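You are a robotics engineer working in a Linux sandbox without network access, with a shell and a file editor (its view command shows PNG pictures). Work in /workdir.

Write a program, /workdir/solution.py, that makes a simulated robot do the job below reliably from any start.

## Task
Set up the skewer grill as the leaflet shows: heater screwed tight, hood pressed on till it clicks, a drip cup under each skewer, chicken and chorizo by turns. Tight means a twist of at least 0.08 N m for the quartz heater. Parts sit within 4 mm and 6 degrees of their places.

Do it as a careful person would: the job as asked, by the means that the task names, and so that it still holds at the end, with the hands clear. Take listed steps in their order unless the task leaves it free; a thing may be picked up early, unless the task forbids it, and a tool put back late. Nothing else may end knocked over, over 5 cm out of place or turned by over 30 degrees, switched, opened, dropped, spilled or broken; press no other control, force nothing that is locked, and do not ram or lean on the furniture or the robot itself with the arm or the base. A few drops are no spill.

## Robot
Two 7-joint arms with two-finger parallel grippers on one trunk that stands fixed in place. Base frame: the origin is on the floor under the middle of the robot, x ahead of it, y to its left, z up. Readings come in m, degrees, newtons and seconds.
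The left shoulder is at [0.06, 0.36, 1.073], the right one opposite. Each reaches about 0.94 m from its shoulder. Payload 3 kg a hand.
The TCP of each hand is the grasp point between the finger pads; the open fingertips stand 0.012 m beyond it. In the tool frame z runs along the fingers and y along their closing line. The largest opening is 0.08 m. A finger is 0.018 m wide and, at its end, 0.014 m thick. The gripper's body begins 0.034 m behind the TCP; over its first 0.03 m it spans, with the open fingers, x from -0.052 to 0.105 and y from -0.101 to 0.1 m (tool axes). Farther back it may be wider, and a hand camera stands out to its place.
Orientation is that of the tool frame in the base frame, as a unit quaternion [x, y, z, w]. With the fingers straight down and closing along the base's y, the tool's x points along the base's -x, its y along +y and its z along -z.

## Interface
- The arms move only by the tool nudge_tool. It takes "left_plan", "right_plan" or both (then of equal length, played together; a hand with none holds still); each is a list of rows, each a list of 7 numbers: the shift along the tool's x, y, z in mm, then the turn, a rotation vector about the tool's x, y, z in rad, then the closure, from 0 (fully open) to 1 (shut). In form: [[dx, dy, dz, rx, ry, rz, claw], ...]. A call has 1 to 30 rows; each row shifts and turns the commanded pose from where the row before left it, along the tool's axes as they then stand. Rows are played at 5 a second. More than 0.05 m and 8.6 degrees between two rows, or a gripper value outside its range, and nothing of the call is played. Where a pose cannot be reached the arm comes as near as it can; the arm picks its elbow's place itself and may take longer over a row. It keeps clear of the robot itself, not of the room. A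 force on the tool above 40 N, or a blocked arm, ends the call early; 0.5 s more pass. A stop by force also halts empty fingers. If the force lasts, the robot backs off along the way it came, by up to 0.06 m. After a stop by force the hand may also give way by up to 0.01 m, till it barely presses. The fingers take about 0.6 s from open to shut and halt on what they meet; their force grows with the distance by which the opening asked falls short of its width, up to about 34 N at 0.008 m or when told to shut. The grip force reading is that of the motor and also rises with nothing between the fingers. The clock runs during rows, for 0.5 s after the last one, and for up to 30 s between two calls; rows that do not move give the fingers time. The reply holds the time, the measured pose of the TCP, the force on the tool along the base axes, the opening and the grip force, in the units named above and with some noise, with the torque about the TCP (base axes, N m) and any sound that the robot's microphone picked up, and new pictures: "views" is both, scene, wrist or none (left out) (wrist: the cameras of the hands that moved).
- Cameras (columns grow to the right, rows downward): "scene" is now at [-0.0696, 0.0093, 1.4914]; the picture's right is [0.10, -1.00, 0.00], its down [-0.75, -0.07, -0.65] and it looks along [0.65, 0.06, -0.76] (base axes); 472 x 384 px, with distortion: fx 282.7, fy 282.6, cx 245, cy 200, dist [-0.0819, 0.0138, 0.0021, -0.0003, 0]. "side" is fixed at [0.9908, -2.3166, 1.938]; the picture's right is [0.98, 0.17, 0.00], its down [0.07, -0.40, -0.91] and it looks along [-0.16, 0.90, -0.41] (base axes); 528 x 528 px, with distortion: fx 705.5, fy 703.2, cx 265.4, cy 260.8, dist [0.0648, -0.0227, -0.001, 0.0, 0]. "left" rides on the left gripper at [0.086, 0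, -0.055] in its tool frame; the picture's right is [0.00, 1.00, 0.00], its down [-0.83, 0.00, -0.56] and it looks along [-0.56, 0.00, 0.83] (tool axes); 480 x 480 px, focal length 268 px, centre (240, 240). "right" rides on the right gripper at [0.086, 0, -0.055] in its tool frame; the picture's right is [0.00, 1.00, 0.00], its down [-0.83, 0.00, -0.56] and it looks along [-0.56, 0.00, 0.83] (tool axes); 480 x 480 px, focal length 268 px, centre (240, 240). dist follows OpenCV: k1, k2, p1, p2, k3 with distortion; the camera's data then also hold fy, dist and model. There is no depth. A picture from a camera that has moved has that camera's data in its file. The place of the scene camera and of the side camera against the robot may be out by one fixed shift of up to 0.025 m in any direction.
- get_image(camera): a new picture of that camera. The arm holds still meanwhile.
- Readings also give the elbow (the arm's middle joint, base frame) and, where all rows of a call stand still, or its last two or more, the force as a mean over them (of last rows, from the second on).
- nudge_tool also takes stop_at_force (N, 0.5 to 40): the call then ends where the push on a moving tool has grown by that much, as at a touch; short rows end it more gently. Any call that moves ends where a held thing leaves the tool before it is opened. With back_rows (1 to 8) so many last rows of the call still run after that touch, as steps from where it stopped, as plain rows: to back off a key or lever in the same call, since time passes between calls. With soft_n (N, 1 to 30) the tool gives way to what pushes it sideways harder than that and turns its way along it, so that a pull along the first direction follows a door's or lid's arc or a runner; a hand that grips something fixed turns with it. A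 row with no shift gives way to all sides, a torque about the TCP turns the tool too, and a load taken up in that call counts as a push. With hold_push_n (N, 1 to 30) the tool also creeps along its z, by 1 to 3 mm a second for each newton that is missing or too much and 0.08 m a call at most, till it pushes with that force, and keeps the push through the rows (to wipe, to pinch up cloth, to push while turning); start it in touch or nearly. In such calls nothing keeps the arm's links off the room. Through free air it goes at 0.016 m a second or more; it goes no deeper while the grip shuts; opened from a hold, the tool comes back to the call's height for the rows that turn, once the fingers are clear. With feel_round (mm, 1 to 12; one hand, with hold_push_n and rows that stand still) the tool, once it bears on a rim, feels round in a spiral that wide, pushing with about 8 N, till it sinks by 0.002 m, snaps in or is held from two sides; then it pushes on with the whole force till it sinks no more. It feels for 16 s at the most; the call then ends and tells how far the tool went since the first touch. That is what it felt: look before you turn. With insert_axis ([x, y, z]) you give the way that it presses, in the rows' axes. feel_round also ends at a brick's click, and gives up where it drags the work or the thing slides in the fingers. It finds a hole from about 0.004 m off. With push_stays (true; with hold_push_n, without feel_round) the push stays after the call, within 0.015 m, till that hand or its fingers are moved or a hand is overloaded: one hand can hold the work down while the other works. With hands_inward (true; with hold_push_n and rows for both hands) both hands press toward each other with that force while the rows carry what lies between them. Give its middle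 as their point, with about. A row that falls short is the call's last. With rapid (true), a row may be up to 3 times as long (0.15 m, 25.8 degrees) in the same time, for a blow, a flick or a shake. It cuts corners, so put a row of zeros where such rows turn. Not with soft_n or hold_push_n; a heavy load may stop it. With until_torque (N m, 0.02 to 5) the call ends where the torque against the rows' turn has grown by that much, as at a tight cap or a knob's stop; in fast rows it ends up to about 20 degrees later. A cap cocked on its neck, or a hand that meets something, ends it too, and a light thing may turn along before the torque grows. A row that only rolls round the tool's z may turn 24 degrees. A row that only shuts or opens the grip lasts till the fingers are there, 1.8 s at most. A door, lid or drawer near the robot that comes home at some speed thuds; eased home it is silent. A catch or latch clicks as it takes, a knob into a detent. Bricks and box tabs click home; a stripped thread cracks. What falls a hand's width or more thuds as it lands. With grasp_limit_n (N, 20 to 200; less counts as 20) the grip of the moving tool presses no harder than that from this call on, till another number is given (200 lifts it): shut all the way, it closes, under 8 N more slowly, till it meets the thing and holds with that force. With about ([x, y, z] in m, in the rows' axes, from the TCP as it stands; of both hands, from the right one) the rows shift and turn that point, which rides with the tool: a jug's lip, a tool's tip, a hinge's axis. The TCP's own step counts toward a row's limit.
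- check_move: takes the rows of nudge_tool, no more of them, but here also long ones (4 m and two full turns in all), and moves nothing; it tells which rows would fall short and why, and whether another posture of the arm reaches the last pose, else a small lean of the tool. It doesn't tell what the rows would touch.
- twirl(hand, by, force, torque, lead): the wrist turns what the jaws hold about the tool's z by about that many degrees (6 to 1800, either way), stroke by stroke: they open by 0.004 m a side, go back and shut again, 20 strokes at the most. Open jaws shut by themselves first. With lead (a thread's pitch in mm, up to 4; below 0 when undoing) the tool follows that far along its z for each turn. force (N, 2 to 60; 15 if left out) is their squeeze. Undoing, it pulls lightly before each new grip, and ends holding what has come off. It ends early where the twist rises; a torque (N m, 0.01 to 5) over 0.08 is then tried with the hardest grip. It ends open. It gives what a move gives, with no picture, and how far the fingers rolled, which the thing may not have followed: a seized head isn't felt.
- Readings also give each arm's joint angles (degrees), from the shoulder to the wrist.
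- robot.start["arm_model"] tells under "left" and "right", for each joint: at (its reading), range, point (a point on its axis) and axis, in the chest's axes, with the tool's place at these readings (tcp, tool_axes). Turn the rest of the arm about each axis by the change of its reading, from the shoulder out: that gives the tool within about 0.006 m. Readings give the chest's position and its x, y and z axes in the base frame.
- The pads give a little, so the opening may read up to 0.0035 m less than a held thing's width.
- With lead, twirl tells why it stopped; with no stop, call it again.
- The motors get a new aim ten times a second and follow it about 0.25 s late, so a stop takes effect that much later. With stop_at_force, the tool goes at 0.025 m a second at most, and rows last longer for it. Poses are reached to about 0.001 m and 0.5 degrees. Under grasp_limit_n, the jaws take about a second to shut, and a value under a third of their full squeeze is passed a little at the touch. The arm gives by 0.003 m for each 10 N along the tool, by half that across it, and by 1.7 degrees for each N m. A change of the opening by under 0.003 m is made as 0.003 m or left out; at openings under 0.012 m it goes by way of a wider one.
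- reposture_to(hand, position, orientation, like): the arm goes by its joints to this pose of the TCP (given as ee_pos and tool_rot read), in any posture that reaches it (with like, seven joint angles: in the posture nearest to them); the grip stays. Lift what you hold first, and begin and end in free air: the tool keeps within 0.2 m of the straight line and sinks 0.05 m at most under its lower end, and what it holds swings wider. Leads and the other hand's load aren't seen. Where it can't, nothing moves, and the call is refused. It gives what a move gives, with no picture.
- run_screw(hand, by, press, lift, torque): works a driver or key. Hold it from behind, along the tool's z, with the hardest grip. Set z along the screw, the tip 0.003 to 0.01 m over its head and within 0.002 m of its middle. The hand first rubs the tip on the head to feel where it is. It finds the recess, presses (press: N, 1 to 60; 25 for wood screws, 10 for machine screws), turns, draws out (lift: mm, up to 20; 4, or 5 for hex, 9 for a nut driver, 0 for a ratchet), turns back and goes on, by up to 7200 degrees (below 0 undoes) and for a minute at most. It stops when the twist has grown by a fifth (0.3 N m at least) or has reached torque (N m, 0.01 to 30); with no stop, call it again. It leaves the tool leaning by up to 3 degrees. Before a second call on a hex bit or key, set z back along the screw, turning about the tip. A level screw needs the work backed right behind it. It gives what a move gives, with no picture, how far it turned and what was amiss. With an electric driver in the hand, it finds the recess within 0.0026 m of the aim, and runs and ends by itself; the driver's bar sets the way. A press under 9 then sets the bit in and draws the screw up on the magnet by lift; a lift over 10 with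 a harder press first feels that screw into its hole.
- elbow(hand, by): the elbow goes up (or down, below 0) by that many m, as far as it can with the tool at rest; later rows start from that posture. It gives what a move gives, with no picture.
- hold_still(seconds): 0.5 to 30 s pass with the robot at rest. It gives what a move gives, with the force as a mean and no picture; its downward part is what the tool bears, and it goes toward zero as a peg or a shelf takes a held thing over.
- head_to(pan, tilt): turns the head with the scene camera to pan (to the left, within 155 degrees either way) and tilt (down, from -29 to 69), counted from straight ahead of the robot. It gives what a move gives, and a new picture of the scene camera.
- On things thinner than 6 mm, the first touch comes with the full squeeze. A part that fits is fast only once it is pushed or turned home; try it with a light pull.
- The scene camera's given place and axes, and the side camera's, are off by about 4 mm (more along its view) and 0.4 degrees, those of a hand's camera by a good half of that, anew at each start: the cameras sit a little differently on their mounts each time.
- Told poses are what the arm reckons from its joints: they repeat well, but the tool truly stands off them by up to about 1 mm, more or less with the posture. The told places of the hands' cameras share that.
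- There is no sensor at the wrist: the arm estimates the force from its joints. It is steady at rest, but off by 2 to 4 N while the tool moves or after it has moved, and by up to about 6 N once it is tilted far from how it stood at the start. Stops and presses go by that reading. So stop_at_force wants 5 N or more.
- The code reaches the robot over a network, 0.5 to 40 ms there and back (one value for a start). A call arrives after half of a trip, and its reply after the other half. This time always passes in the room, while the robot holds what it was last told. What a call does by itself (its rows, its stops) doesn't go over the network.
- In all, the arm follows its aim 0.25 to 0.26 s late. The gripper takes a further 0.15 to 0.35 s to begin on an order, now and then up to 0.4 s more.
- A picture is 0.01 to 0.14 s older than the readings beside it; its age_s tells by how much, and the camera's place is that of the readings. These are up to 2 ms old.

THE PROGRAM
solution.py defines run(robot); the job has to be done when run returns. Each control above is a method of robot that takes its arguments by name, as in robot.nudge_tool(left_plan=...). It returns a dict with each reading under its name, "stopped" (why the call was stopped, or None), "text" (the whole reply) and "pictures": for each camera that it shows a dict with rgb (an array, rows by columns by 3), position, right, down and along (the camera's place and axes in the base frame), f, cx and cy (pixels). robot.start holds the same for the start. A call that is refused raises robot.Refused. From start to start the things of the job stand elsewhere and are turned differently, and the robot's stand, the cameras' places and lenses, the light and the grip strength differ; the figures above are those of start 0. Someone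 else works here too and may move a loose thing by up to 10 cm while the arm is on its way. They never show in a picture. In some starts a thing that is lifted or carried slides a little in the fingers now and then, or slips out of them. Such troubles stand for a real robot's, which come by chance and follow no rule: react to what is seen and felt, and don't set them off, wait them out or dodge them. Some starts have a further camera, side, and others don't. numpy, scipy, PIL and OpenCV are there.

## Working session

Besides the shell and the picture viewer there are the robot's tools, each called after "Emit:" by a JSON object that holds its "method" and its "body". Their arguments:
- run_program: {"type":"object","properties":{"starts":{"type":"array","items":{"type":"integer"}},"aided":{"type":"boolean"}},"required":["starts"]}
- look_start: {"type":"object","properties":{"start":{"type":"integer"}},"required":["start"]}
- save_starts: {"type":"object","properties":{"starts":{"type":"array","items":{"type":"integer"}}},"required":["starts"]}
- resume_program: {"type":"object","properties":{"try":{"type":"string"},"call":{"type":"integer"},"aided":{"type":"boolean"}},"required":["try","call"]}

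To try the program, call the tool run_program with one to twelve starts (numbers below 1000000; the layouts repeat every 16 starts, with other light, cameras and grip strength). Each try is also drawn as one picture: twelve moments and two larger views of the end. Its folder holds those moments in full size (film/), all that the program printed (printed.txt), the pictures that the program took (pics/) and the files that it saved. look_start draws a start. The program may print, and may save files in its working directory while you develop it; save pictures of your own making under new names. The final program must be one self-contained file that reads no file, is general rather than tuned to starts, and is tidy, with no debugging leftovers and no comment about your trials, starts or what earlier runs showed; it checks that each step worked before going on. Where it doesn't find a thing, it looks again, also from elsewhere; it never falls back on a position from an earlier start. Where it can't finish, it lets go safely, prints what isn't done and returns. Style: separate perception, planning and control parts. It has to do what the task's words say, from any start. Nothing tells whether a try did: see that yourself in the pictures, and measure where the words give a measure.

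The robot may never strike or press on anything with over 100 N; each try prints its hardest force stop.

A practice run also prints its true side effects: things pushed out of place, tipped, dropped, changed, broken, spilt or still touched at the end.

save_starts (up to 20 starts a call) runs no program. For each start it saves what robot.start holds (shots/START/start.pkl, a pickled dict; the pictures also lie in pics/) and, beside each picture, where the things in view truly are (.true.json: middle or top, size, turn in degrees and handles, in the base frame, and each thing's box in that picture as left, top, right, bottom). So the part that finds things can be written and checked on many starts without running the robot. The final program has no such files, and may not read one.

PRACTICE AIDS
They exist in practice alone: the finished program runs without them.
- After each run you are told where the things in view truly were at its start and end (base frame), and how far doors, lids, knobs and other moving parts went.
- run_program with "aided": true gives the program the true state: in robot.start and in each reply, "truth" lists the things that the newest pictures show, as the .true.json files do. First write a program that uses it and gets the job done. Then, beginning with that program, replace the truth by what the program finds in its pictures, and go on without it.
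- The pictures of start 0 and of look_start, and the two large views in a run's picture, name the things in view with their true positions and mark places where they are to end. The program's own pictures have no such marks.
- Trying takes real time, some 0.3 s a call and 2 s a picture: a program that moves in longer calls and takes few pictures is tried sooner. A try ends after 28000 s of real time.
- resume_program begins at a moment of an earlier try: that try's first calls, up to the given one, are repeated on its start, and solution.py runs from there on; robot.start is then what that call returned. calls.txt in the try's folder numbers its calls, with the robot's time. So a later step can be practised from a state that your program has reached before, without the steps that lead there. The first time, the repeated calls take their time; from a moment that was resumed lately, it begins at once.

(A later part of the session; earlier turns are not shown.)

View /workdir/v/a.png

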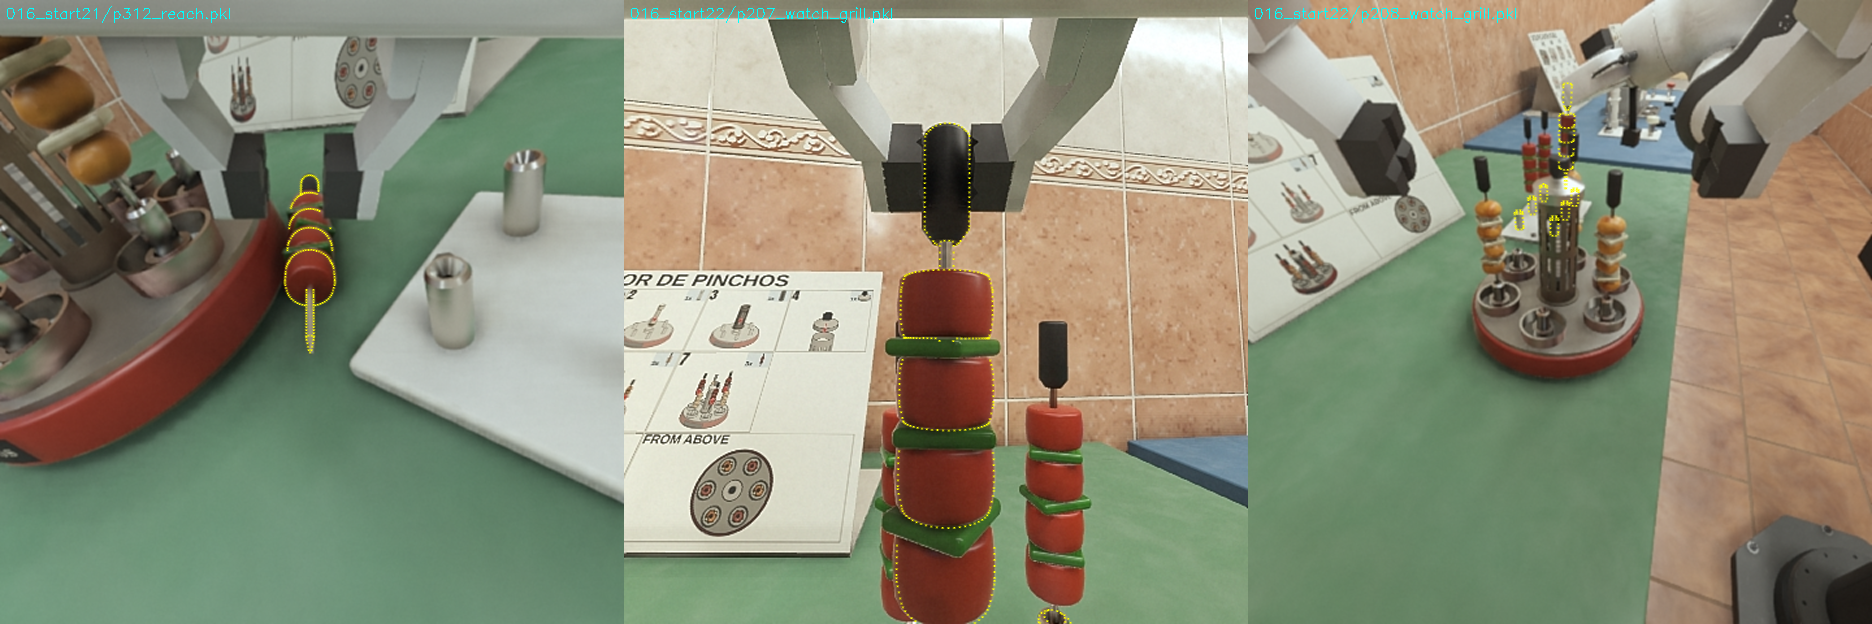

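```bash
cd /workdir && wc -l src/*.py && cat src/a_model.py
```

```text
   326 src/a_model.py
   297 src/b_find.py
   310 src/b_see.py
   592 src/c_plan.py
   148 src/d_ctl.py
   389 src/e_job.py
   111 src/stub.py
    20 src/y_drop.py
    84 src/z_dev.py
  2277 total
"""Sets up the skewer grill: heater, guard, hood, six drip cups, chicken, chorizo.

Parts of this file: geometry and part models, perception, planning, control, and the job.
Lengths are in metres and angles in degrees unless a name or a comment says otherwise.
"""
from collections import namedtuple
from contextlib import suppress
from dataclasses import dataclass, field, replace
from functools import cached_property, lru_cache, partial
from itertools import product
from operator import attrgetter, itemgetter

import cv2
import numpy as np
from scipy import ndimage
from scipy.spatial import ConvexHull
from scipy.spatial.transform import Rotation

# ======================================================================================
# Geometry and part models
# ======================================================================================

MM = 0.001
UP = np.array([0.0, 0.0, 1.0])
FINGERS_DOWN = np.diag([-1.0, 1.0, -1.0])
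SIDES = {"left": 1.0, "right": -1.0}
OTHER = {"left": "right", "right": "left"}
SHOULDER = {side: np.array([0.06, 0.36 * sign, 1.073]) for side, sign in SIDES.items()}
CAMERA_PLACE = np.array([0.086, 0.0, -0.055])
CAMERA_ALONG = np.array([-0.5625, 0.0, 0.8268])


def norm(v):
    return np.linalg.norm(v, axis=-1)


def unit(v):
    return v / np.maximum(norm(v), 1e-12)[..., None]


def heading(azimuth):
    return np.array([np.cos(np.radians(azimuth)), np.sin(np.radians(azimuth)), 0.0])


def azimuth_of(v):
    return np.degrees(np.arctan2(v[1], v[0]))


def wrap(angle, middle=0.0, period=360.0):
    return (angle - middle + period / 2) % period - period / 2 + middle


def angle_between(a, b):
    return np.degrees(np.arctan2(norm(np.cross(a, b)), a @ b))


def turn(axis, angle):
    return Rotation.from_rotvec(np.radians(angle) * np.asarray(axis, float)).as_matrix()


def align(a, b):
    """The shortest rotation that takes the direction a to b."""
    axis = np.cross(a, b)
    return turn(unit(axis) if norm(axis) > 1e-9 else [1, 0, 0], angle_between(a, b))


@lru_cache(maxsize=None)
def tool_axes(azimuth, tilt):
    """Fingers down, camera looking toward the azimuth, fingertips swung that way by the tilt."""
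    return turn(UP, azimuth) @ turn([0, 1, 0], -tilt) @ FINGERS_DOWN


@dataclass(frozen=True, eq=False)
class Pose:
    """A place p and the axes R (columns) of a frame."""
    p: np.ndarray
    R: np.ndarray = field(default_factory=lambda: np.eye(3))

    @property
    def z(self):
        return self.R[:, 2]

    def __matmul__(self, other):
        return Pose(self.p + self.R @ other.p, self.R @ other.R)

    def inverse(self):
        return Pose(-self.p @ self.R, self.R.T)

    def outward(self, points):
        return points @ self.R.T + self.p

    def inward(self, points):
        return (points - self.p) @ self.R

    def shifted(self, shift):
        return Pose(self.p + shift, self.R)

    def raised(self, height):
        return self.shifted(height * UP)

    def backed(self, distance):
        return self.shifted(-distance * self.z)


@dataclass(frozen=True, eq=False)
class Lathe:
    """A solid of revolution of one colour. Its section has corners (radius, height), anticlockwise, in mm."""
    paint: str              # none for a piece of no fixed form, which only hides what lies behind it
    corners: tuple
    at: tuple = (0, 0)
    rounded: bool = False   # its corners stand for a smooth curve and show no rims
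    slack: float = 0.0      # by how much a real piece may differ from it


def ring(paint, *corners, at=(0, 0)):
    return Lathe(paint, corners, at)


def solid(paint, *corners):
    return Lathe(paint, ((0, corners[0][1]), *corners, (0, corners[-1][1])))


def tube(foot, at=(0, 0)):
    """The steel tube that takes the tip of a skewer."""
    return ring("steel", (2.5, foot), (7.3, foot), (7.4, foot + 32), (4.8, foot + 34), (2.5, foot + 28), at=at)


def lump(paint, *corners, slack=0.0):
    return replace(solid(paint, *corners), rounded=True, slack=slack)


@dataclass(frozen=True, eq=False)
class Kind:
    """A kind of part, round about its z axis, with its origin at its foot. Sizes in mm."""
    name: str
    hull: tuple              # cylinders (x, y, radius, bottom, top) that enclose it
    shape: tuple = ()        # the lathes that it is seen to be made of
    marks: tuple = ()        # points (paint, x, y, z) that show this paint from all sides
    clarity: float = 0.65    # the share of its edges that a picture usually shows
    count: int = 1           # how many of them the grill has
    rests: tuple = ()        # leans at which it comes to rest when it has fallen over
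    rights: tuple = ()       # leans from which it falls upright by itself
    holds: tuple = ()        # heights and widths at which it can be taken; it is put on by the first
    tilts: tuple = ()        # tilts of the tool against its axis, the favourite first
    seat: float = 0          # height of its foot over the foot of the base when it is put on
    entry: float = 0         # length of the straight way down to that seat
    sink: float = 0          # how much deeper it goes when it is fastened

    @property
    def length(self):
        return max(top for *_, top in self.hull)


def skewer(name, paint, slack, clarity, piece):
    food = [lump(paint, *((radius, middle + height) for radius, height in piece), slack=slack)
            for middle in (50.8, 73.6, 96.4, 119.2)]
    slices = [solid("", (15, middle - 2), (15, middle + 2)) for middle in (61.8, 84.6, 107.4)]
    return Kind(name, hull=((0, 0, 2, 0, 38), (0, 0, 17, 38, 130), (0, 0, 7, 130, 172)),
                shape=(solid("steel", (0.4, 0), (1.7, 8), (2, 138.4)), *food, *slices,
                       lump("black", (3.6, 138.4), (6.5, 142.4), (6.7, 170.1), (5.5, 171.5))),
                marks=((paint, 0, 0, 119), ("black", 0, 0, 156), (paint, 0, 0, 96)), clarity=clarity,
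                count=3, rests=(90, 86, 94), holds=((157, 14), (165, 14), (150, 14), (24, 4), (13, 4)),
                tilts=(15, 20, 10, 25, 5, 30, 35, 40, 45, 50, 55), seat=48, entry=38)


PLATE_TOP, SPINDLE_TOP, SPINDLE_RING = 44.0, 78.0, 76.0
SPINDLES = [SPINDLE_RING * heading(60 * i) for i in range(6)]

BASE = Kind("base",
            hull=((0, 0, 114, 0, PLATE_TOP), (0, 0, 20, PLATE_TOP, 57),
                  *((x, y, 7, PLATE_TOP, SPINDLE_TOP) for x, y, _ in SPINDLES)),
            shape=(lump("red", (109.3, 4), (113.8, 11), (112.5, 34), (111.7, 38), (108, 39.2)),
                   solid("plain", (106.8, 39.3), (107.2, 44)),
                   ring("white", (14.5, 44), (19.8, 44), (20.2, 56), (15.7, 56)),
                   *(tube(PLATE_TOP, at=(x, y)) for x, y, _ in SPINDLES)),
            marks=tuple(("plain", 1.2 * x, 1.2 * y, PLATE_TOP) for x, y, _ in SPINDLES), clarity=0.57)
HEATER = Kind("heater", hull=((0, 0, 14, 0, 128),),
              shape=(solid("yellow", (13.1, 0.9), (13.6, 11.8)), solid("white", (14, 11.8), (14.1, 29.4), (10.4, 33)),
                     solid("steel", (10.5, 33), (10.5, 103.8)), solid("white", (10.5, 103.8), (14, 106.8), (14, 126), (12.2, 128))),
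              marks=(("white", 0, 0, 20), ("white", 0, 0, 117), ("plain", 0, 0, 68)), clarity=0.53, rests=(90,),
              holds=((117, 28), (21, 28)), tilts=(30, 35, 40, 45, 20, 50, 55, 10), seat=54, entry=10, sink=10)
GUARD = Kind("guard", hull=((0, 0, 23.5, 0, 140), (0, 0, 28, 0, 3)),
             shape=(ring("dusky", (21.8, 0), (28, 0), (28, 1), (23.1, 1.5), (23.1, 140), (21.8, 140)),),
             marks=(("dusky", 0, 0, 70), ("dusky", 0, 0, 10), ("dusky", 0, 0, 130)), rests=(92,),
             holds=((128, 46.5), (70, 46.5), (20, 46.5)), tilts=(35, 40, 45, 50, 55, 25, 15), seat=44, entry=140)
HOOD = Kind("hood", hull=((0, 0, 27, 0, 14), (0, 0, 11, 14, 40)),
            shape=(solid("steel", (27, 0), (27.1, 11), (7.4, 19.8)),
                   lump("black", (7, 19.8), (10.6, 25.2), (10.6, 37.9), (9, 39.8))),
            marks=(("black", 0, 0, 31), ("plain", 0, 0, 14)), rests=(121, 180), rights=(20, 35, 50),
            holds=((35, 21), (6, 54)), tilts=(20, 15, 25, 10, 30, 35, 0), seat=178, entry=16, sink=2)
CUP = Kind("cup", hull=((0, 0, 26.5, 0, 16),),
           shape=(ring("steel", (9, 0), (25.2, 0), (26.5, 16), (24, 16), (23, 2.8), (12.4, 2.6), (12.6, 11), (8, 11)),),
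           marks=tuple(("plain", *17 * heading(angle)[:2], 13) for angle in (0, 90, 180, 270)),
           count=6, rests=(180, 86), rights=(20, 40, 92, 98, 104), holds=((17.5, 52), (8, 52)),
           tilts=(15, 20, 10, 25, 30, 5, 0, -10, -20, -30), seat=44, entry=41)
CHICKEN = skewer("chicken", "yellow", 1.2, 0.45,
                 ((5, -8), (10.3, -5.5), (12.7, -1.8), (12.7, 1.8), (10.3, 5.5), (5, 8)))
CHORIZO = skewer("chorizo", "red", 0.5, 0.55, ((12, -8.6), (13.1, -4), (13.1, 5), (12.2, 8.6)))
SKEWERS = (CHICKEN, CHORIZO)
PARTS = (*SKEWERS, GUARD, HEATER, CUP, HOOD)
SPINDLE = Kind("spindle", ((0, 0, 7, 0, SPINDLE_TOP - PLATE_TOP),), holds=((24, 14.5),), tilts=(15, 25, 35))
RACK_SOCKET = Kind("rack socket", ((0, 0, 8, 0, 45), (0, 0, 38, 0, 11)), shape=(tube(10),), clarity=0.6)
RACK_FLOOR = 14.0   # height of the tip of a skewer that stands in the rack
POST = Kind("edge of something that is no part of the grill", ((0, 0, 12, 0, 280),))


@lru_cache(maxsize=None)
def hand_kind(opening):
    """A gripper in its tool frame, for an opening in mm."""
    return Kind("hand", ((0, 0, 60, -260, -110), (94, 0, 20, -82, -48), (-40, 0, 20, -80, -44),
                         *((0, y, 24, -125, -34) for y in (-80, -40, 0, 40, 80)),
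                         *((0, side * (opening / 2 + 9), 13, -34, 12) for side in (-1, 1))))


@dataclass(eq=False)
class Thing:
    kind: Kind
    pose: Pose

    def point(self, height):
        """The point of its axis at this height (mm) over its foot."""
        return self.pose.p + height * MM * self.pose.z

    def shifted(self, shift):
        return Thing(self.kind, self.pose.shifted(shift))

    @property
    def middle(self):
        return self.point(self.kind.length / 2)

    @property
    def lean(self):
        return angle_between(self.pose.z, UP)

    @property
    def bottom(self):
        return self.pose.p[2] - foot_height(self.kind, self.lean)

    def same(self, other):
        return self.kind is other.kind and norm(self.pose.p - other.pose.p) < MM

    def sits_at(self, seat):
        offset = (self.middle - seat.middle) / MM
        return (norm(offset[:2]) < 4 and -self.kind.sink - 3 < offset[2] < 3
                and angle_between(self.pose.z, seat.pose.z) < 6)


def foot_height(kind, lean):
    """How high the foot of a part is over a floor on which it rests with this lean."""
    sine, cosine = np.sin(np.radians(lean)), np.cos(np.radians(lean))
    return MM * max(radius * sine - height * cosine for lathe in kind.shape for radius, height in lathe.corners)


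def resting(kind, spot, lean, azimuth):
    """A part that rests with its middle over a spot, and leans toward the azimuth."""
    axes = turn(UP, azimuth) @ turn([0, 1, 0], lean)
    foot = spot - kind.length / 2 * MM * axes[:, 2] * [1, 1, 0] + foot_height(kind, lean) * UP
    return Thing(kind, Pose(foot, axes))


@dataclass(frozen=True)
class Slot:
    """A place on the grill: in its middle, or on one of the six spindles."""
    kind: Kind
    spindle: int = -1

    def __str__(self):
        return self.kind.name + (f" on spindle {self.spindle + 1}" if self.spindle >= 0 else "")


# The order of the leaflet. The spindles that lie away from the label are served first.
SLOTS = (Slot(HEATER), Slot(GUARD), Slot(HOOD), *(Slot(CUP, i) for i in (1, 2, 0, 3, 5, 4)),
         *(Slot(CHICKEN, i) for i in (2, 4, 0)), *(Slot(CHORIZO, i) for i in (3, 1, 5)))


class World:
    """What is believed about the table."""

    def __init__(self):
        self.base = None
        self.table = 0.0     # height of its top
        self.filled = []     # slots that hold their parts
        self.loose = []      # parts that are not on the grill yet
        self.sockets = []    # those of the skewer rack
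        self.posts = []      # these stand for the leaflet, the walls and whatever else bounds the table
        self.bare = []       # spots where the bare table top was seen
        self.edges = None    # of the table top: rows (a, b, c) with a x + b y + c < 0 on it
        self.lost_at = None  # where a part was last lost
        self.shunned = []    # tool poses at which taking or putting has failed

    def inland(self, points):
        """How far places lie from the nearest edge of the table."""
        return -np.max(points[..., :2] @ self.edges[:, :2].T + self.edges[:, 2], axis=-1)

    def seat(self, slot):
        """The part of a slot as it stands once it is put on."""
        place = SPINDLES[slot.spindle] if slot.spindle >= 0 else np.zeros(3)
        return Thing(slot.kind, Pose(self.base.pose.outward((place + slot.kind.seat * UP) * MM)))

    def open_slots(self, kind):
        return [slot for slot in SLOTS if slot.kind is kind and slot not in self.filled]

    def spare(self, kind):
        return [thing for thing in self.loose if thing.kind is kind]

    def missing(self, kind):
        return len(self.open_slots(kind)) - len(self.spare(kind))

    def add(self, thing):
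        """Notes a part that was seen: in its slot if it sits in one, else as loose."""
        slots = [slot for slot in self.open_slots(thing.kind) if thing.sits_at(self.seat(slot))]
        if slots:
            self.filled += slots
        else:
            self.loose.append(thing)

    def remove(self, thing):
        self.loose = [other for other in self.loose if not other.same(thing)]
        self.filled = [slot for slot in self.filled if not self.seat(slot).same(thing)]

    def parts(self, *without):
        everything = [self.base, *self.loose, *map(self.seat, self.filled)]
        return [thing for thing in everything if thing and not any(map(thing.same, without))]

    def fallen(self):
        return [thing for thing in self.loose if thing.lean > 8 or thing.pose.p[2] > self.table + 0.025]
```

```bash
cd /workdir && cat src/c_plan.py
```

```text
# ======================================================================================
# Planning
# ======================================================================================

UPPER_ARM, FOREARM, WRIST_BACK, WRIST_ASIDE, WRIST_RADIUS = 0.3266, 0.3928, 0.207, 0.088, 0.055
APPROACH = 0.07          # length of the last, straight way to a grip
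HEADROOM = 0.03          # room under a part before it is lowered, in case it has slid in the fingers
FINGER_GAP = 6 * MM      # room on each side of a part when the fingers come and go
LEAST_CLEARANCE = 5 * MM
GOOD_CLEARANCE = 22 * MM
EASY_REACH = 0.66        # level distance from a shoulder up to which the hand can turn freely
AWKWARD = 8.0            # the cost from which a transfer is only taken if there is no better one
PULL = 0.04              # how far the base is drawn nearer when a hand cannot get behind it
FAR = 0.12               # distance from which a thing is not in the way


def arm_posture(side, pose):
    """Stretch from shoulder to wrist, wrist bend, forearm twist and wrist roll, elbow up."""
    to_flange = pose.p - WRIST_BACK * pose.z - SHOULDER[side]
    ahead = unit(to_flange * [1, 1, 0])
    across = np.cross(UP, ahead)
    guide = unit(ahead - 0.3 * UP)
    aside = unit(guide - (guide @ pose.z) * pose.z)
    to_wrist = to_flange - WRIST_ASIDE * aside
    stretch = norm(to_wrist)
    cosine = (stretch ** 2 + FOREARM ** 2 - UPPER_ARM ** 2) / (2 * stretch * FOREARM)
    dip = np.arccos(min(cosine, 1.0)) - np.arcsin(to_wrist[2] / stretch) + np.radians(12.1)
    forearm = np.cos(dip) * ahead - np.sin(dip) * UP
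    bend = np.degrees(np.arctan2(forearm @ aside, forearm @ pose.z))
    twist = np.degrees(np.arcsin(np.clip(across @ pose.z, -1, 1)))
    roll = wrap(SIDES[side] * azimuth_of([-aside @ pose.R[:, 0], -aside @ pose.R[:, 1]]), -45)
    return SHOULDER[side] + to_wrist, forearm, stretch, bend, twist, roll


def strain(side, pose):
    """How awkward a tool pose is for the arm; infinite where it cannot be taken."""
    _, _, stretch, bend, twist, roll = arm_posture(side, pose)
    if not (0.3 < stretch < 0.7175 and bend > -27 and abs(twist) < 50 and -190 < roll < 100):
        return np.inf
    return ((max(stretch - 0.685, 0) / 0.02) ** 2 + (twist / 35) ** 2 + (roll / 150) ** 2
            + (max(abs(roll + 45) - 120, 0) / 20) ** 2 + (max(20 - bend, 0) / 30) ** 2)


def box_points(x, y, z, spacing):
    """Points on the faces of a box, given in mm."""
    axes = [np.linspace(a, b, int(np.ceil(abs(b - a) / spacing)) + 1) for a, b in (x, y, z)]
    grid = np.array(list(product(*axes)))
    on_face = np.isin(grid[:, 0], x) | np.isin(grid[:, 1], y) | np.isin(grid[:, 2], z)
    return grid[on_face] * MM


def ring_points(radius, heights, count):
    return np.array([radius * heading(360 * i / count) + h * UP for h in heights for i in range(count)]) * MM


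@lru_cache(maxsize=None)
def hand_points(opening):
    """Points on the gripper in the tool frame: those of the fingertips, and all others."""
    half = opening / 2 / MM
    tips = [box_points((-9, 9), (s * half, s * (half + 14.5)), (-7, 12), 10) for s in (-1, 1)]
    rest = [box_points((-10, 10), (s * (half + 15), s * (half + 27)), (-36, -20), 12) for s in (-1, 1)]
    rest += [box_points((-20, 20), (-102, 102), (-125, -34), 21),
             box_points((-53, -29), (-18, 18), (-80, -44), 18),
             box_points((76, 99), (-13, 13), (-80, -50), 16),
             box_points((99, 112), (-13, 13), (-75, -62), 26),
             box_points((35, 75), (-5, 5), (-92, -76), 20),
             ring_points(45, range(-110, -200, -25), 14),
             box_points((25, 68), (25, 68), (-145, -115), 22)]
    return np.vstack(tips), np.vstack(rest)


def wrist_points(side, pose):
    """Middles of balls that enclose the wrist and the front of the forearm."""
    wrist, forearm, *_ = arm_posture(side, pose)
    across = unit(np.cross(UP, forearm))
    return np.array([wrist - back * forearm + out * across for back in (0, 0.06, 0.12) for out in (-0.06, 0, 0.06)])


@lru_cache(maxsize=None)
def part_points(kind):
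    return np.vstack([np.zeros(3), *(ring_points(radius, np.linspace(bottom, top, int((top - bottom) / 15) + 2), 10)
                                     for _, _, radius, bottom, top in kind.hull)])


class Obstacles:
    """The table top and the hulls of some things."""

    def __init__(self, table, things, shunned=()):
        self.table, self.shunned = table, shunned
        self.cylinders = np.array([(*thing.pose.outward(np.array([x, y, (bottom + top) / 2]) * MM), *thing.pose.z,
                                    radius * MM, (top - bottom) / 2 * MM)
                                   for thing in things for x, y, radius, bottom, top in thing.kind.hull]).reshape(-1, 8)

    @classmethod
    def of(cls, world, *without, hands=()):
        return cls(world.table, [*world.parts(*without), *world.sockets, *world.posts, *hands], world.shunned)

    @staticmethod
    def gaps(points, cylinders):
        middle, axis, (radius, half) = cylinders[:, :3], cylinders[:, 3:6], cylinders[:, 6:].T
        along = points @ axis.T - np.sum(middle * axis, axis=1)
        square = np.sum(points ** 2, axis=1)[:, None] - 2 * points @ middle.T + np.sum(middle ** 2, axis=1)
        out, over = np.sqrt(np.maximum(square - along ** 2, 0)) - radius, np.abs(along) - half
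        return np.where((out > 0) & (over > 0), np.sqrt(out ** 2 + over ** 2), np.maximum(out, over))

    def distance(self, points, table=True):
        """The least distance of these points from any obstacle, as far as it matters."""
        centre = points.mean(axis=0, keepdims=True)
        near = self.gaps(centre, self.cylinders)[0] < norm(points - centre).max() + FAR
        least = self.gaps(points, self.cylinders[near]).min(initial=FAR)
        return min(least, points[:, 2].min() - self.table) if table else least

    def room_round(self, thing):
        return self.distance(thing.pose.outward(part_points(thing.kind)), table=False)

    def failures(self, pose):
        """How often a tool pose like this one has failed."""
        return sum(norm(pose.p - other.p) < 0.015 and np.trace(pose.R.T @ other.R) > 2.95 for other in self.shunned)

    def clearance(self, side, pose, opening, load=None):
        """Room round the hand, wrist and load. Fingertips work close to things and need less."""
        tips, rest = hand_points(round(opening, 3))
        if load is not None:
            rest = np.vstack([rest, load.pose.outward(part_points(load.kind))])
        return min(self.distance(pose.outward(rest)), 3 * self.distance(pose.outward(tips) + 4 * MM * UP),
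                   self.distance(wrist_points(side, pose)) - WRIST_RADIUS)


@dataclass(frozen=True)
class Grip:
    """How the tool stands to a part: at which of its holds, tilted, short of its axis, and turned about it."""
    kind: Kind
    hold: int = 0
    tilt: float = 0.0
    short: float = 0.0
    azimuth: float = 0.0

    @property
    def width(self):
        return self.kind.holds[self.hold][1] * MM

    @property
    def opening(self):
        return self.width + 2 * FINGER_GAP

    def tool_pose(self, thing, table):
        upright = align(UP, thing.pose.z)
        pose = Pose(thing.point(self.kind.holds[self.hold][0]) - self.short * upright @ heading(self.azimuth),
                    upright @ tool_axes(self.azimuth, self.tilt))
        lowest = pose.outward(hand_points(round(self.opening, 3))[0])[:, 2].min()
        return pose.raised(max(table + 2.5 * MM - lowest, 0.0))

    def reaches(self, thing, tool):
        """Whether the pads cover enough of the part's axis; the table may keep them off it."""
        heights = np.clip(self.kind.holds[self.hold][0] + np.arange(-10, 11), 1, self.kind.length - 1)
        x, _, z = tool.inward(thing.pose.p + np.outer(np.unique(heights) * MM, thing.pose.z)).T / MM
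        return np.sum((np.abs(x) < 8) & (z < 10)) >= 4


@dataclass(frozen=True)
class Transfer:
    """One hand takes a part with one grip and sets it down with another turn of the same grip."""
    cost: float
    side: str
    thing: Thing
    target: Thing
    take: Grip
    put: Grip
    early: float = 0.0   # height over its target at which the part is let go
    slot: Slot = None    # the slot that the target belongs to, if it is on the grill

    @property
    def entry(self):
        """The length of the guided way down to the target."""
        kind = self.target.kind
        return kind.entry * MM if self.slot or kind in SKEWERS and self.target.lean < 8 else 0.0

    def hover(self, table):
        """The tool pose from which the part is lowered."""
        return self.put.tool_pose(self.target, table).raised(self.entry + HEADROOM)


def rise_of(thing, obstacles):
    """How far a part has to go straight up to come free of what it stands in or on."""
    points = thing.pose.outward(part_points(thing.kind))
    rises = np.arange(0.015, 0.2, 0.01)
    return next((rise for rise in rises if obstacles.distance(points + rise * UP) > 8 * MM), rises[-1])


def passage(pose, rise):
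    """The tool poses on the way to a grip and up from it."""
    return [pose, pose.raised(rise / 2), pose.raised(rise), pose.backed(APPROACH)]


def way_cost(side, poses, opening, obstacles):
    """The cost of a few tool poses that a hand has to pass through."""
    cost = 0.0
    for pose in poses:
        cost = max(cost, strain(side, pose))
        if cost == np.inf:
            return cost
    room = GOOD_CLEARANCE
    for pose in poses:
        room = min(room, obstacles.clearance(side, pose, opening))
        if room < LEAST_CLEARANCE:
            return np.inf
    return cost + ((GOOD_CLEARANCE - room) / (7 * MM)) ** 2


def best_grip(side, thing, grip, obstacles, rise):
    """The cheapest turn of a grip about a part that is to rise, or come down, by so much."""
    best = (np.inf, None)
    upright = align(UP, thing.pose.z)
    for azimuth in range(0, 360, 6):
        if (upright @ tool_axes(azimuth, grip.tilt))[2, 2] > -0.5:
            continue
        grip = replace(grip, azimuth=azimuth)
        pose = grip.tool_pose(thing, obstacles.table)
        if strain(side, pose) < best[0] and grip.reaches(thing, pose):
            cost = way_cost(side, passage(pose, rise), grip.opening, obstacles) + (pose.R[2, 1] / 0.2) ** 2
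            cost += AWKWARD * obstacles.failures(pose)
            if cost < best[0]:
                best = (cost, grip)
    return best


def best_put(side, target, grip, obstacles, rise):
    """Cost, grip and height of release. A cup on its spindle may slide down the last bit."""
    on_spindle = target.kind is CUP and target.lean < 1 and target.pose.p[2] > obstacles.table + 0.03
    best = (np.inf, None, 0.0)
    for early in (0.0, 0.008, 0.016, 0.022) if on_spindle else (0.0,):
        if best[0] > 100 * early:
            cost, put = best_grip(side, target.shifted(early * UP), grip, obstacles, rise - early)
            if cost + 100 * early < best[0]:
                best = (cost + 100 * early, put, early)
    return best


def usual_grips(kind):
    """The grips with which a part can be put on, each with its cost."""
    return [(0.1 * rank + (short / 3) ** 2, Grip(kind, tilt=tilt, short=np.copysign(short, tilt) * MM))
            for short in (0, 4, 8) if short < kind.holds[0][1] / 3 for rank, tilt in enumerate(kind.tilts)]


def all_grips(kind):
    return [(hold + (short / 3) ** 2, Grip(kind, hold, tilt, np.copysign(short, tilt) * MM))
            for short in (0, 6) for hold in range(len(kind.holds)) for tilt in range(-180, 180, 6)]


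def overreach(points, sides=tuple(SIDES)):
    """By how much places lie farther out than one of these arms reaches with ease."""
    return np.maximum(np.min([norm((points - SHOULDER[side])[..., :2]) for side in sides], axis=0) - EASY_REACH, 0)


class Planner:
    """Chooses transfers in the world as it is believed to be now."""

    def __init__(self, world):
        self.world = world
        self.room_for, self.best_take = lru_cache(None)(self.room_for), lru_cache(None)(self.best_take)

    def room_for(self, thing, *without):
        """The obstacles round a part, and how far it rises or comes down among them."""
        obstacles = Obstacles.of(self.world, *without)
        return obstacles, rise_of(thing, obstacles) + HEADROOM

    def best_take(self, side, thing, grip):
        return best_grip(side, thing, grip, *self.room_for(thing, thing))

    def vacant(self, target, *without):
        return Obstacles(0.0, [thing for thing in self.world.loose if thing not in without]).room_round(target) > 0

    def transfer(self, things, target, grips):
        """The best way to bring one of these parts to the target in one go, or None."""
        best, least = None, np.inf
        gone = things if len(things) == 1 else ()
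        put_with = lru_cache(None)(lambda side, grip: best_put(side, target, grip, *self.room_for(target, *gone)))
        for (grip_cost, grip), side in product(grips, SIDES) if self.vacant(target, *gone) else ():
            put_cost = 0.0
            for thing in things:
                if grip_cost + put_cost >= least:
                    break
                take_cost, take = self.best_take(side, thing, grip)
                take_cost += 3 * norm(target.middle - thing.middle)
                if grip_cost + take_cost < least:
                    put_cost, put, early = put_with(side, grip)
                    if grip_cost + take_cost + put_cost < least:
                        least = grip_cost + take_cost + put_cost
                        best = Transfer(least, side, thing, target, take, put, early)
        return best

    def put_on(self, things, slot):
        transfer = self.transfer(things, self.world.seat(slot), usual_grips(slot.kind))
        return transfer and replace(transfer, slot=slot)

    def spots(self, room, cost):
        """A few bare spots of the table with so much room round them, the cheapest first."""
        obstacles, chosen = Obstacles.of(self.world), []
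        for spot in sorted(self.world.bare, key=cost):
            if all(norm(spot - other) > room for other in chosen) and obstacles.distance(spot[None], False) > room:
                chosen.append(spot)
        return chosen[:6]

    def spots_near(self, thing, room):
        """Bare spots near a part and off the table's edges, two within easy reach of each arm."""
        def cost(sides, spot):
            return norm(spot - thing.middle) + 4 * overreach(spot, sides) + 4 * max(0.15 - self.world.inland(spot), 0)

        spots = [spot for side in SIDES for spot in self.spots(room, partial(cost, [side]))[:2]]
        return sorted(spots, key=partial(cost, SIDES))

    def stands_for(self, thing):
        """A part as it could stand for a while: in the rack or on the table."""
        if thing.kind not in SKEWERS:
            return [Thing(thing.kind, Pose(spot)) for spot in self.spots_near(thing, 0.065)]
        stands = [Thing(thing.kind, socket.pose.raised(RACK_FLOOR * MM)) for socket in self.world.sockets]
< truncated 46 characters >elf.vacant(stand, thing)]

    def first_easy(self, thing, choices):
        """The best transfer to a target of the first choice, or of later ones as long as it is awkward.

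        A skewer only goes into the rack with a grip in which the hand's camera sees its tip.
        """
        best = None
        grips = [(cost, grip) for cost, grip in all_grips(thing.kind) if grip.tilt > 0 or thing.kind not in SKEWERS]
        for targets in choices:
            transfers = [best, *(self.transfer([thing], target, grips) for target in targets)]
            best = min(filter(None, transfers), key=attrgetter("cost"), default=None)
            if best and best.cost < AWKWARD:
                break
        return best

    def stand_up(self, thing):
        """A transfer that sets a fallen part upright, or tilts it so far that it falls upright, or None."""
        stands = self.stands_for(thing)
        tilted = [[resting(thing.kind, stand.pose.p, lean, azimuth) for azimuth in range(0, 360, 45)]
                  for lean in thing.kind.rights for stand in stands]
        return self.first_easy(thing, [stands, *tilted])

    def lay_nearer(self, thing):
        """A transfer that lays a fallen part down where it can be taken better, or None."""
        kind = thing.kind
        for slant, spot in product((0, 25, -25), self.spots_near(thing, kind.length * MM / 2 + 0.02)):
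            targets = [resting(kind, spot, kind.rests[0] + slant, azimuth) for azimuth in range(0, 360, 45)]
            transfers = [self.transfer([thing], target, all_grips(kind)) for target in targets]
            for transfer in sorted(filter(None, transfers), key=attrgetter("cost")):
                laid = resting(kind, spot, kind.rests[0], azimuth_of(transfer.target.pose.z))
                if self.put_on([laid], self.world.open_slots(kind)[0]) or self.stand_up(laid):
                    return transfer
        return None

    def make_way(self, thing):
        """A transfer that takes a standing part out of the hand's way to a fallen one, or None."""
        world, options = self.world, []
        movable = [other for other in world.parts(*world.fallen()) if other.kind in SKEWERS or other in world.loose]
        fixed = Obstacles.of(world, thing, *movable)
        for (grip_cost, grip), side in product(all_grips(thing.kind), SIDES):
            cost, take = best_grip(side, thing, grip, fixed, self.room_for(thing, thing)[1])
            if take:
                way = partial(way_cost, side, passage(take.tool_pose(thing, world.table), HEADROOM), take.opening)
                in_the_way = [other for other in movable if way(Obstacles(0.0, [other])) == np.inf]
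                options.append((grip_cost + cost + AWKWARD * len(in_the_way), way, in_the_way))
        for _, way, in_the_way in sorted(options, key=itemgetter(0))[:10]:
            transfers = []
            for other in in_the_way:
                stands = [stand for stand in self.stands_for(other) if way(Obstacles(0.0, [stand])) < np.inf]
                transfers.append(len(stands) >= len(in_the_way) and self.first_easy(other, [stands]))
            if transfers and all(transfers):
                return min(transfers, key=attrgetter("cost"))
        return None

    def change_hands(self, things, slot):
        """A transfer to a spot between the arms from which a part can go on to its slot, or None."""
        for spot in self.spots(0.065, lambda spot: max(norm(spot - at) for at in SHOULDER.values())):
            parked = Thing(slot.kind, Pose(spot))
            transfer = self.put_on([parked], slot) and self.transfer(things, parked, usual_grips(slot.kind))
            if transfer:
                return transfer
        return None

    def toward(self, slot):
        """The next transfer toward filling a slot, or None. Parts that have fallen are cleared first."""
        fallen = self.world.fallen()
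        standing = [thing for thing in self.world.spare(slot.kind) if thing not in fallen]
        ideas = [partial(self.put_on, [thing], slot) for thing in fallen if thing.kind is slot.kind]
        ideas += [partial(rescue, thing) for rescue in (self.stand_up, self.lay_nearer, self.make_way) for thing in fallen]
        ideas.append(partial(self.put_on, standing, slot))
        if slot.kind not in SKEWERS:
            ideas.append(partial(self.change_hands, standing, slot))
        return next(filter(None, (idea() for idea in ideas)), None)

    def hold(self, thing, tilts):
        """The side and the grip with which a thing on the grill is best held where it is, or None."""
        world = self.world
        obstacles = Obstacles(world.table, [other for other in world.parts() + world.posts if not other.sits_at(thing)])
        options = [(*best_grip(side, thing, Grip(thing.kind, tilt=tilt), obstacles, 0.0), side)
                   for side, tilt in product(SIDES, tilts)]
        _, grip, side = min(options, key=itemgetter(0))
        return grip and (side, grip)

    def can_serve(self, slot, most):
        """Whether a hand gets to a slot at less than this cost."""
        seat = self.world.seat(slot)
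        return any(cost + best_put(side, seat, grip, *self.room_for(seat))[0] < most
                   for (cost, grip), side in product(usual_grips(slot.kind), SIDES) if cost < most)

    def pull(self):
        """A spindle by which the base can be drawn a little nearer, and the shift, or None."""
        base = self.world.base
        others = Obstacles(0.0, [*self.world.loose, *self.world.sockets, *self.world.posts])
        rim = base.pose.outward(ring_points(BASE.hull[0][2], (5, 30), 72))
        for spindle in sorted(SPINDLES, key=lambda spindle: norm(base.pose.outward(spindle * MM)[:2]))[:2]:
            shift = PULL * unit(base.pose.R @ spindle)
            if self.world.inland(rim + shift).min() > 0 and others.distance(rim + shift) > LEAST_CLEARANCE:
                return Thing(SPINDLE, Pose(base.pose.outward((spindle + PLATE_TOP * UP) * MM))), shift
        return None


def carrying_pose(tool, held, target):
    """The tool pose at which a part, held as it is now, stands at its target."""
    rotation = align(held.pose.z, target.pose.z)
    return Pose(target.pose.p + rotation @ (tool.p - held.pose.p), rotation @ tool.R)


def view_pose(target, distance, azimuth, tilt):
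    """The tool pose from which the hand camera looks at a point."""
    axes = tool_axes(azimuth, tilt)
    return Pose(target - axes @ (CAMERA_ALONG * distance + CAMERA_PLACE), axes)


def lookouts(side, farther=False):
    """Tool poses at shoulder height from which one hand sees its half of the table. The last is the outermost."""
    spots = (((0.76, 0.14, 15, 10), (0.70, 0.16, -70, 10), (0.76, 0.36, -15, 10)) if farther else
             ((0.60, 0.10, 15, 12), (0.66, 0.22, -35, 5), (0.62, 0.34, -10, 10)))
    return [Pose(np.array([x, SIDES[side] * y, SHOULDER[side][2]]), tool_axes(SIDES[side] * azimuth, tilt))
            for x, y, azimuth, tilt in spots]


def close_views(side, base):
    """Tool poses from which one hand sees the base from several sides."""
    return [view_pose(base.point(50), distance, SIDES[side] * azimuth, tilt)
            for distance, azimuth, tilt in ((0.3, 10, 25), (0.22, -35, 30), (0.24, -90, 10), (0.24, -35, 0))]


def views_round(side, place):
    """Tool poses at shoulder height from which one hand looks at a place from three sides."""
    ahead = azimuth_of(place - SHOULDER[side])
    poses = [view_pose(place, 0.33, ahead + SIDES[side] * azimuth, -10) for azimuth in (45, -10, -75)]
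    return [pose for pose in poses if strain(side, pose) < AWKWARD]


def plan_watch(world, side, busy):
    """Where an idle hand waits with its camera on the grill, out of the way of the other hand's poses."""
    for distance, azimuth in ((0.27, 72), (0.33, 76), (0.39, 78), (0.45, 78)):
        towards = -SIDES[side] * azimuth
        pose = Pose(world.base.point(300) - distance * heading(towards), tool_axes(towards, 15))
        hand, wrist = Obstacles(0.0, [Thing(hand_kind(80), pose)]), wrist_points(side, pose)[:, None]
        rooms = [min(hand.clearance(OTHER[side], at, 0.08),
                     norm(wrist - wrist_points(OTHER[side], at)).min() - 2 * WRIST_RADIUS) for at in busy]
        if strain(side, pose) < np.inf and min(rooms) > 0.05:
            break
    return pose


TURN_SCALE = 0.25   # metres of a way that one radian of turning counts as


def to_state(side, pose):
    """A pose as six numbers: place, turn about the vertical as the wrist counts it, and swing."""
    swing = align(-UP, pose.z)
    middle = azimuth_of(pose.p - SHOULDER[side]) + SIDES[side] * arm_posture(side, pose)[-1]
    azimuth = wrap(azimuth_of(-(swing.T @ pose.R)[:, 0]), middle)
    swing = Rotation.from_matrix(swing).as_rotvec() @ turn(UP, azimuth)
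    return np.r_[pose.p, TURN_SCALE * np.radians(azimuth), TURN_SCALE * swing[:2]]


def to_pose(state):
    swing = Rotation.from_rotvec(np.r_[state[4:] / TURN_SCALE, 0]).as_matrix()
    return Pose(state[:3], turn(UP, np.degrees(state[3] / TURN_SCALE)) @ swing @ FINGERS_DOWN)


def between(a, b, step):
    """States from a (left out) to b, at most one step apart."""
    return np.linspace(a, b, int(norm(b - a) / step) + 2)[1:]


class Router:
    """Finds ways through free air for one hand. A load is carried low, within reach and off the table's edges."""

    def __init__(self, world, side, opening, other_hand, load=None):
        self.world, self.side, self.opening, self.load = world, side, opening, load
        self.obstacles = Obstacles.of(world, hands=[other_hand])
        self.ends, self.wanted, self.most_strain = [], GOOD_CLEARANCE, 0.0
        self.random = np.random.default_rng(0)

    def room(self, pose):
        return self.obstacles.clearance(self.side, pose, self.opening, self.load)

    def free(self, state):
        """Near the ends of the way a state needs little more room than they have."""
        pose = to_pose(state)
        needed = min(self.wanted, *(min(room - MM, LEAST_CLEARANCE) + 0.25 * norm((state - end)[[0, 1, 3]])
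                                    for end, room in self.ends))
        reached = norm(state - self.ends[0][0]) < 0.08 or strain(self.side, pose) < self.most_strain
        return reached and self.room(pose) >= needed

    def clear(self, *corners):
        states = np.vstack([between(a, b, 0.015) for a, b in zip(corners, corners[1:])])
        return all(map(self.free, self.random.permutation(states)))

    def route(self, start, end):
        """The states at the corners of a way from start to end, or None."""
        a, b = to_state(self.side, start), to_state(self.side, end)
        self.ends = [(a, self.room(start)), (b, self.room(end))]
        self.most_strain = max(strain(self.side, start), strain(self.side, end)) + 2
        for self.wanted in (GOOD_CLEARANCE, 12 * MM, 7 * MM):
            way = self.level_way(a, b) or self.explore(a, b)
            if way:
                return self.relax(way) if self.load else self.straighten(way)
        return None

    def level_way(self, a, b):
        """The lowest or least risky way that goes up, then level with a bulge to one side, then down."""
        aside, ways = np.r_[unit(np.cross(UP, (b - a)[:3])), 0, 0, 0], []
        for rise, bulge in product(np.arange(0, 0.31, 0.02), (0, 0.06, -0.06, 0.12, -0.12, 0.18, -0.18)):
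            top_a, top_b = (np.r_[end[:2], max(a[2], b[2]) + rise, end[3:]] for end in (a, b))
            middle = [top_a + share * (top_b - top_a) + bulge * aside for share in (0.35, 0.8)]
            ways.append([a, top_a, *middle, top_b, b])
        if self.load:
            ways.sort(key=lambda way: self.risk(*way))
        return next((way for way in ways if self.clear(*way)), None)

    def explore(self, a, b):
        """Grows a random tree from each end till they meet, and straightens the way found."""
        trees = [[[a]], [[b]]]
        low, high = np.minimum(a, b) - [0.2, 0.2, 0, 0.15, 0, 0], np.maximum(a, b) + [0.1, 0.2, 0.25, 0.15, 0, 0]
        for count in range(600):
            branch = self.grow(trees[count % 2], self.random.uniform(low, high))
            other = self.grow(trees[1 - count % 2], branch[-1])
            if np.allclose(branch[-1], other[-1]):
                way = branch + other[-2::-1]
                return self.straighten(way[::-1] if count % 2 else way)
        return None

    def grow(self, tree, aim):
        branch = tree[np.argmin(norm(np.array([branch[-1] for branch in tree]) - aim))]
        for state in between(branch[-1], aim, 0.029):
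            if not self.clear(branch[-1], state):
                break
            branch = branch + [state]
            tree.append(branch)
        return branch

    def straighten(self, way):
        corners, at = [way[0]], 0
        while at < len(way) - 1:
            at = next((i for i in range(len(way) - 1, at, -1) if self.clear(way[at], way[i])), at + 1)
            corners.append(way[at])
        return corners

    def risk(self, *corners):
        """The length of a way, counted more where it would be worse if the load fell."""
        total = 0.0
        for a, b in zip(corners, corners[1:]):
            ends = [to_pose(state).outward(self.load.pose.outward(part_points(self.load.kind))) for state in (a, b)]
            places = np.linspace(*(np.r_[points.mean(axis=0)[:2], points[:, 2].min()] for points in ends), 9)
            height = np.maximum(places[:, 2] - self.world.table, 0)
            landings = places + self.load.kind.length / 2 * MM * unit((places[-1] - places[0]) * [1, 1, 0.2])
            off_table = ramp(self.world.inland(landings), 0.05 + height, 0) ** 2
            total += norm(b - a) * np.mean((0.015 + height) * (1 + 20 * overreach(landings)) + 1.5 * off_table)
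        return total

    def relax(self, way):
        """Shifts the corners of a way at random as long as that makes it less risky."""
        way = list(way)
        while len(way) < 6:
            longest = np.argmax(norm(np.diff(way, axis=0)))
            way.insert(longest + 1, (way[longest] + way[longest + 1]) / 2)
        for scale in np.geomspace(0.08, 0.01, 900):
            first, count = self.random.integers(1, len(way) - 1), self.random.integers(1, 3)
            piece = way[first - 1:first + count + 1]
            shift = scale * self.random.normal(size=6) * (self.random.random(6) < [0.7, 0.7, 0.7, 0.3, 0, 0])
            moved = [piece[0], *(state + shift for state in piece[1:-1]), piece[-1]]
            if self.risk(*moved) < self.risk(*piece) and self.clear(*moved):
                way[first - 1:first + count + 1] = moved
        for at in range(len(way) - 2, 0, -1):
            before, corner, after = way[at - 1:at + 2]
            if self.risk(before, after) < 1.05 * self.risk(before, corner, after) and self.clear(before, after):
                del way[at]
        return way
```

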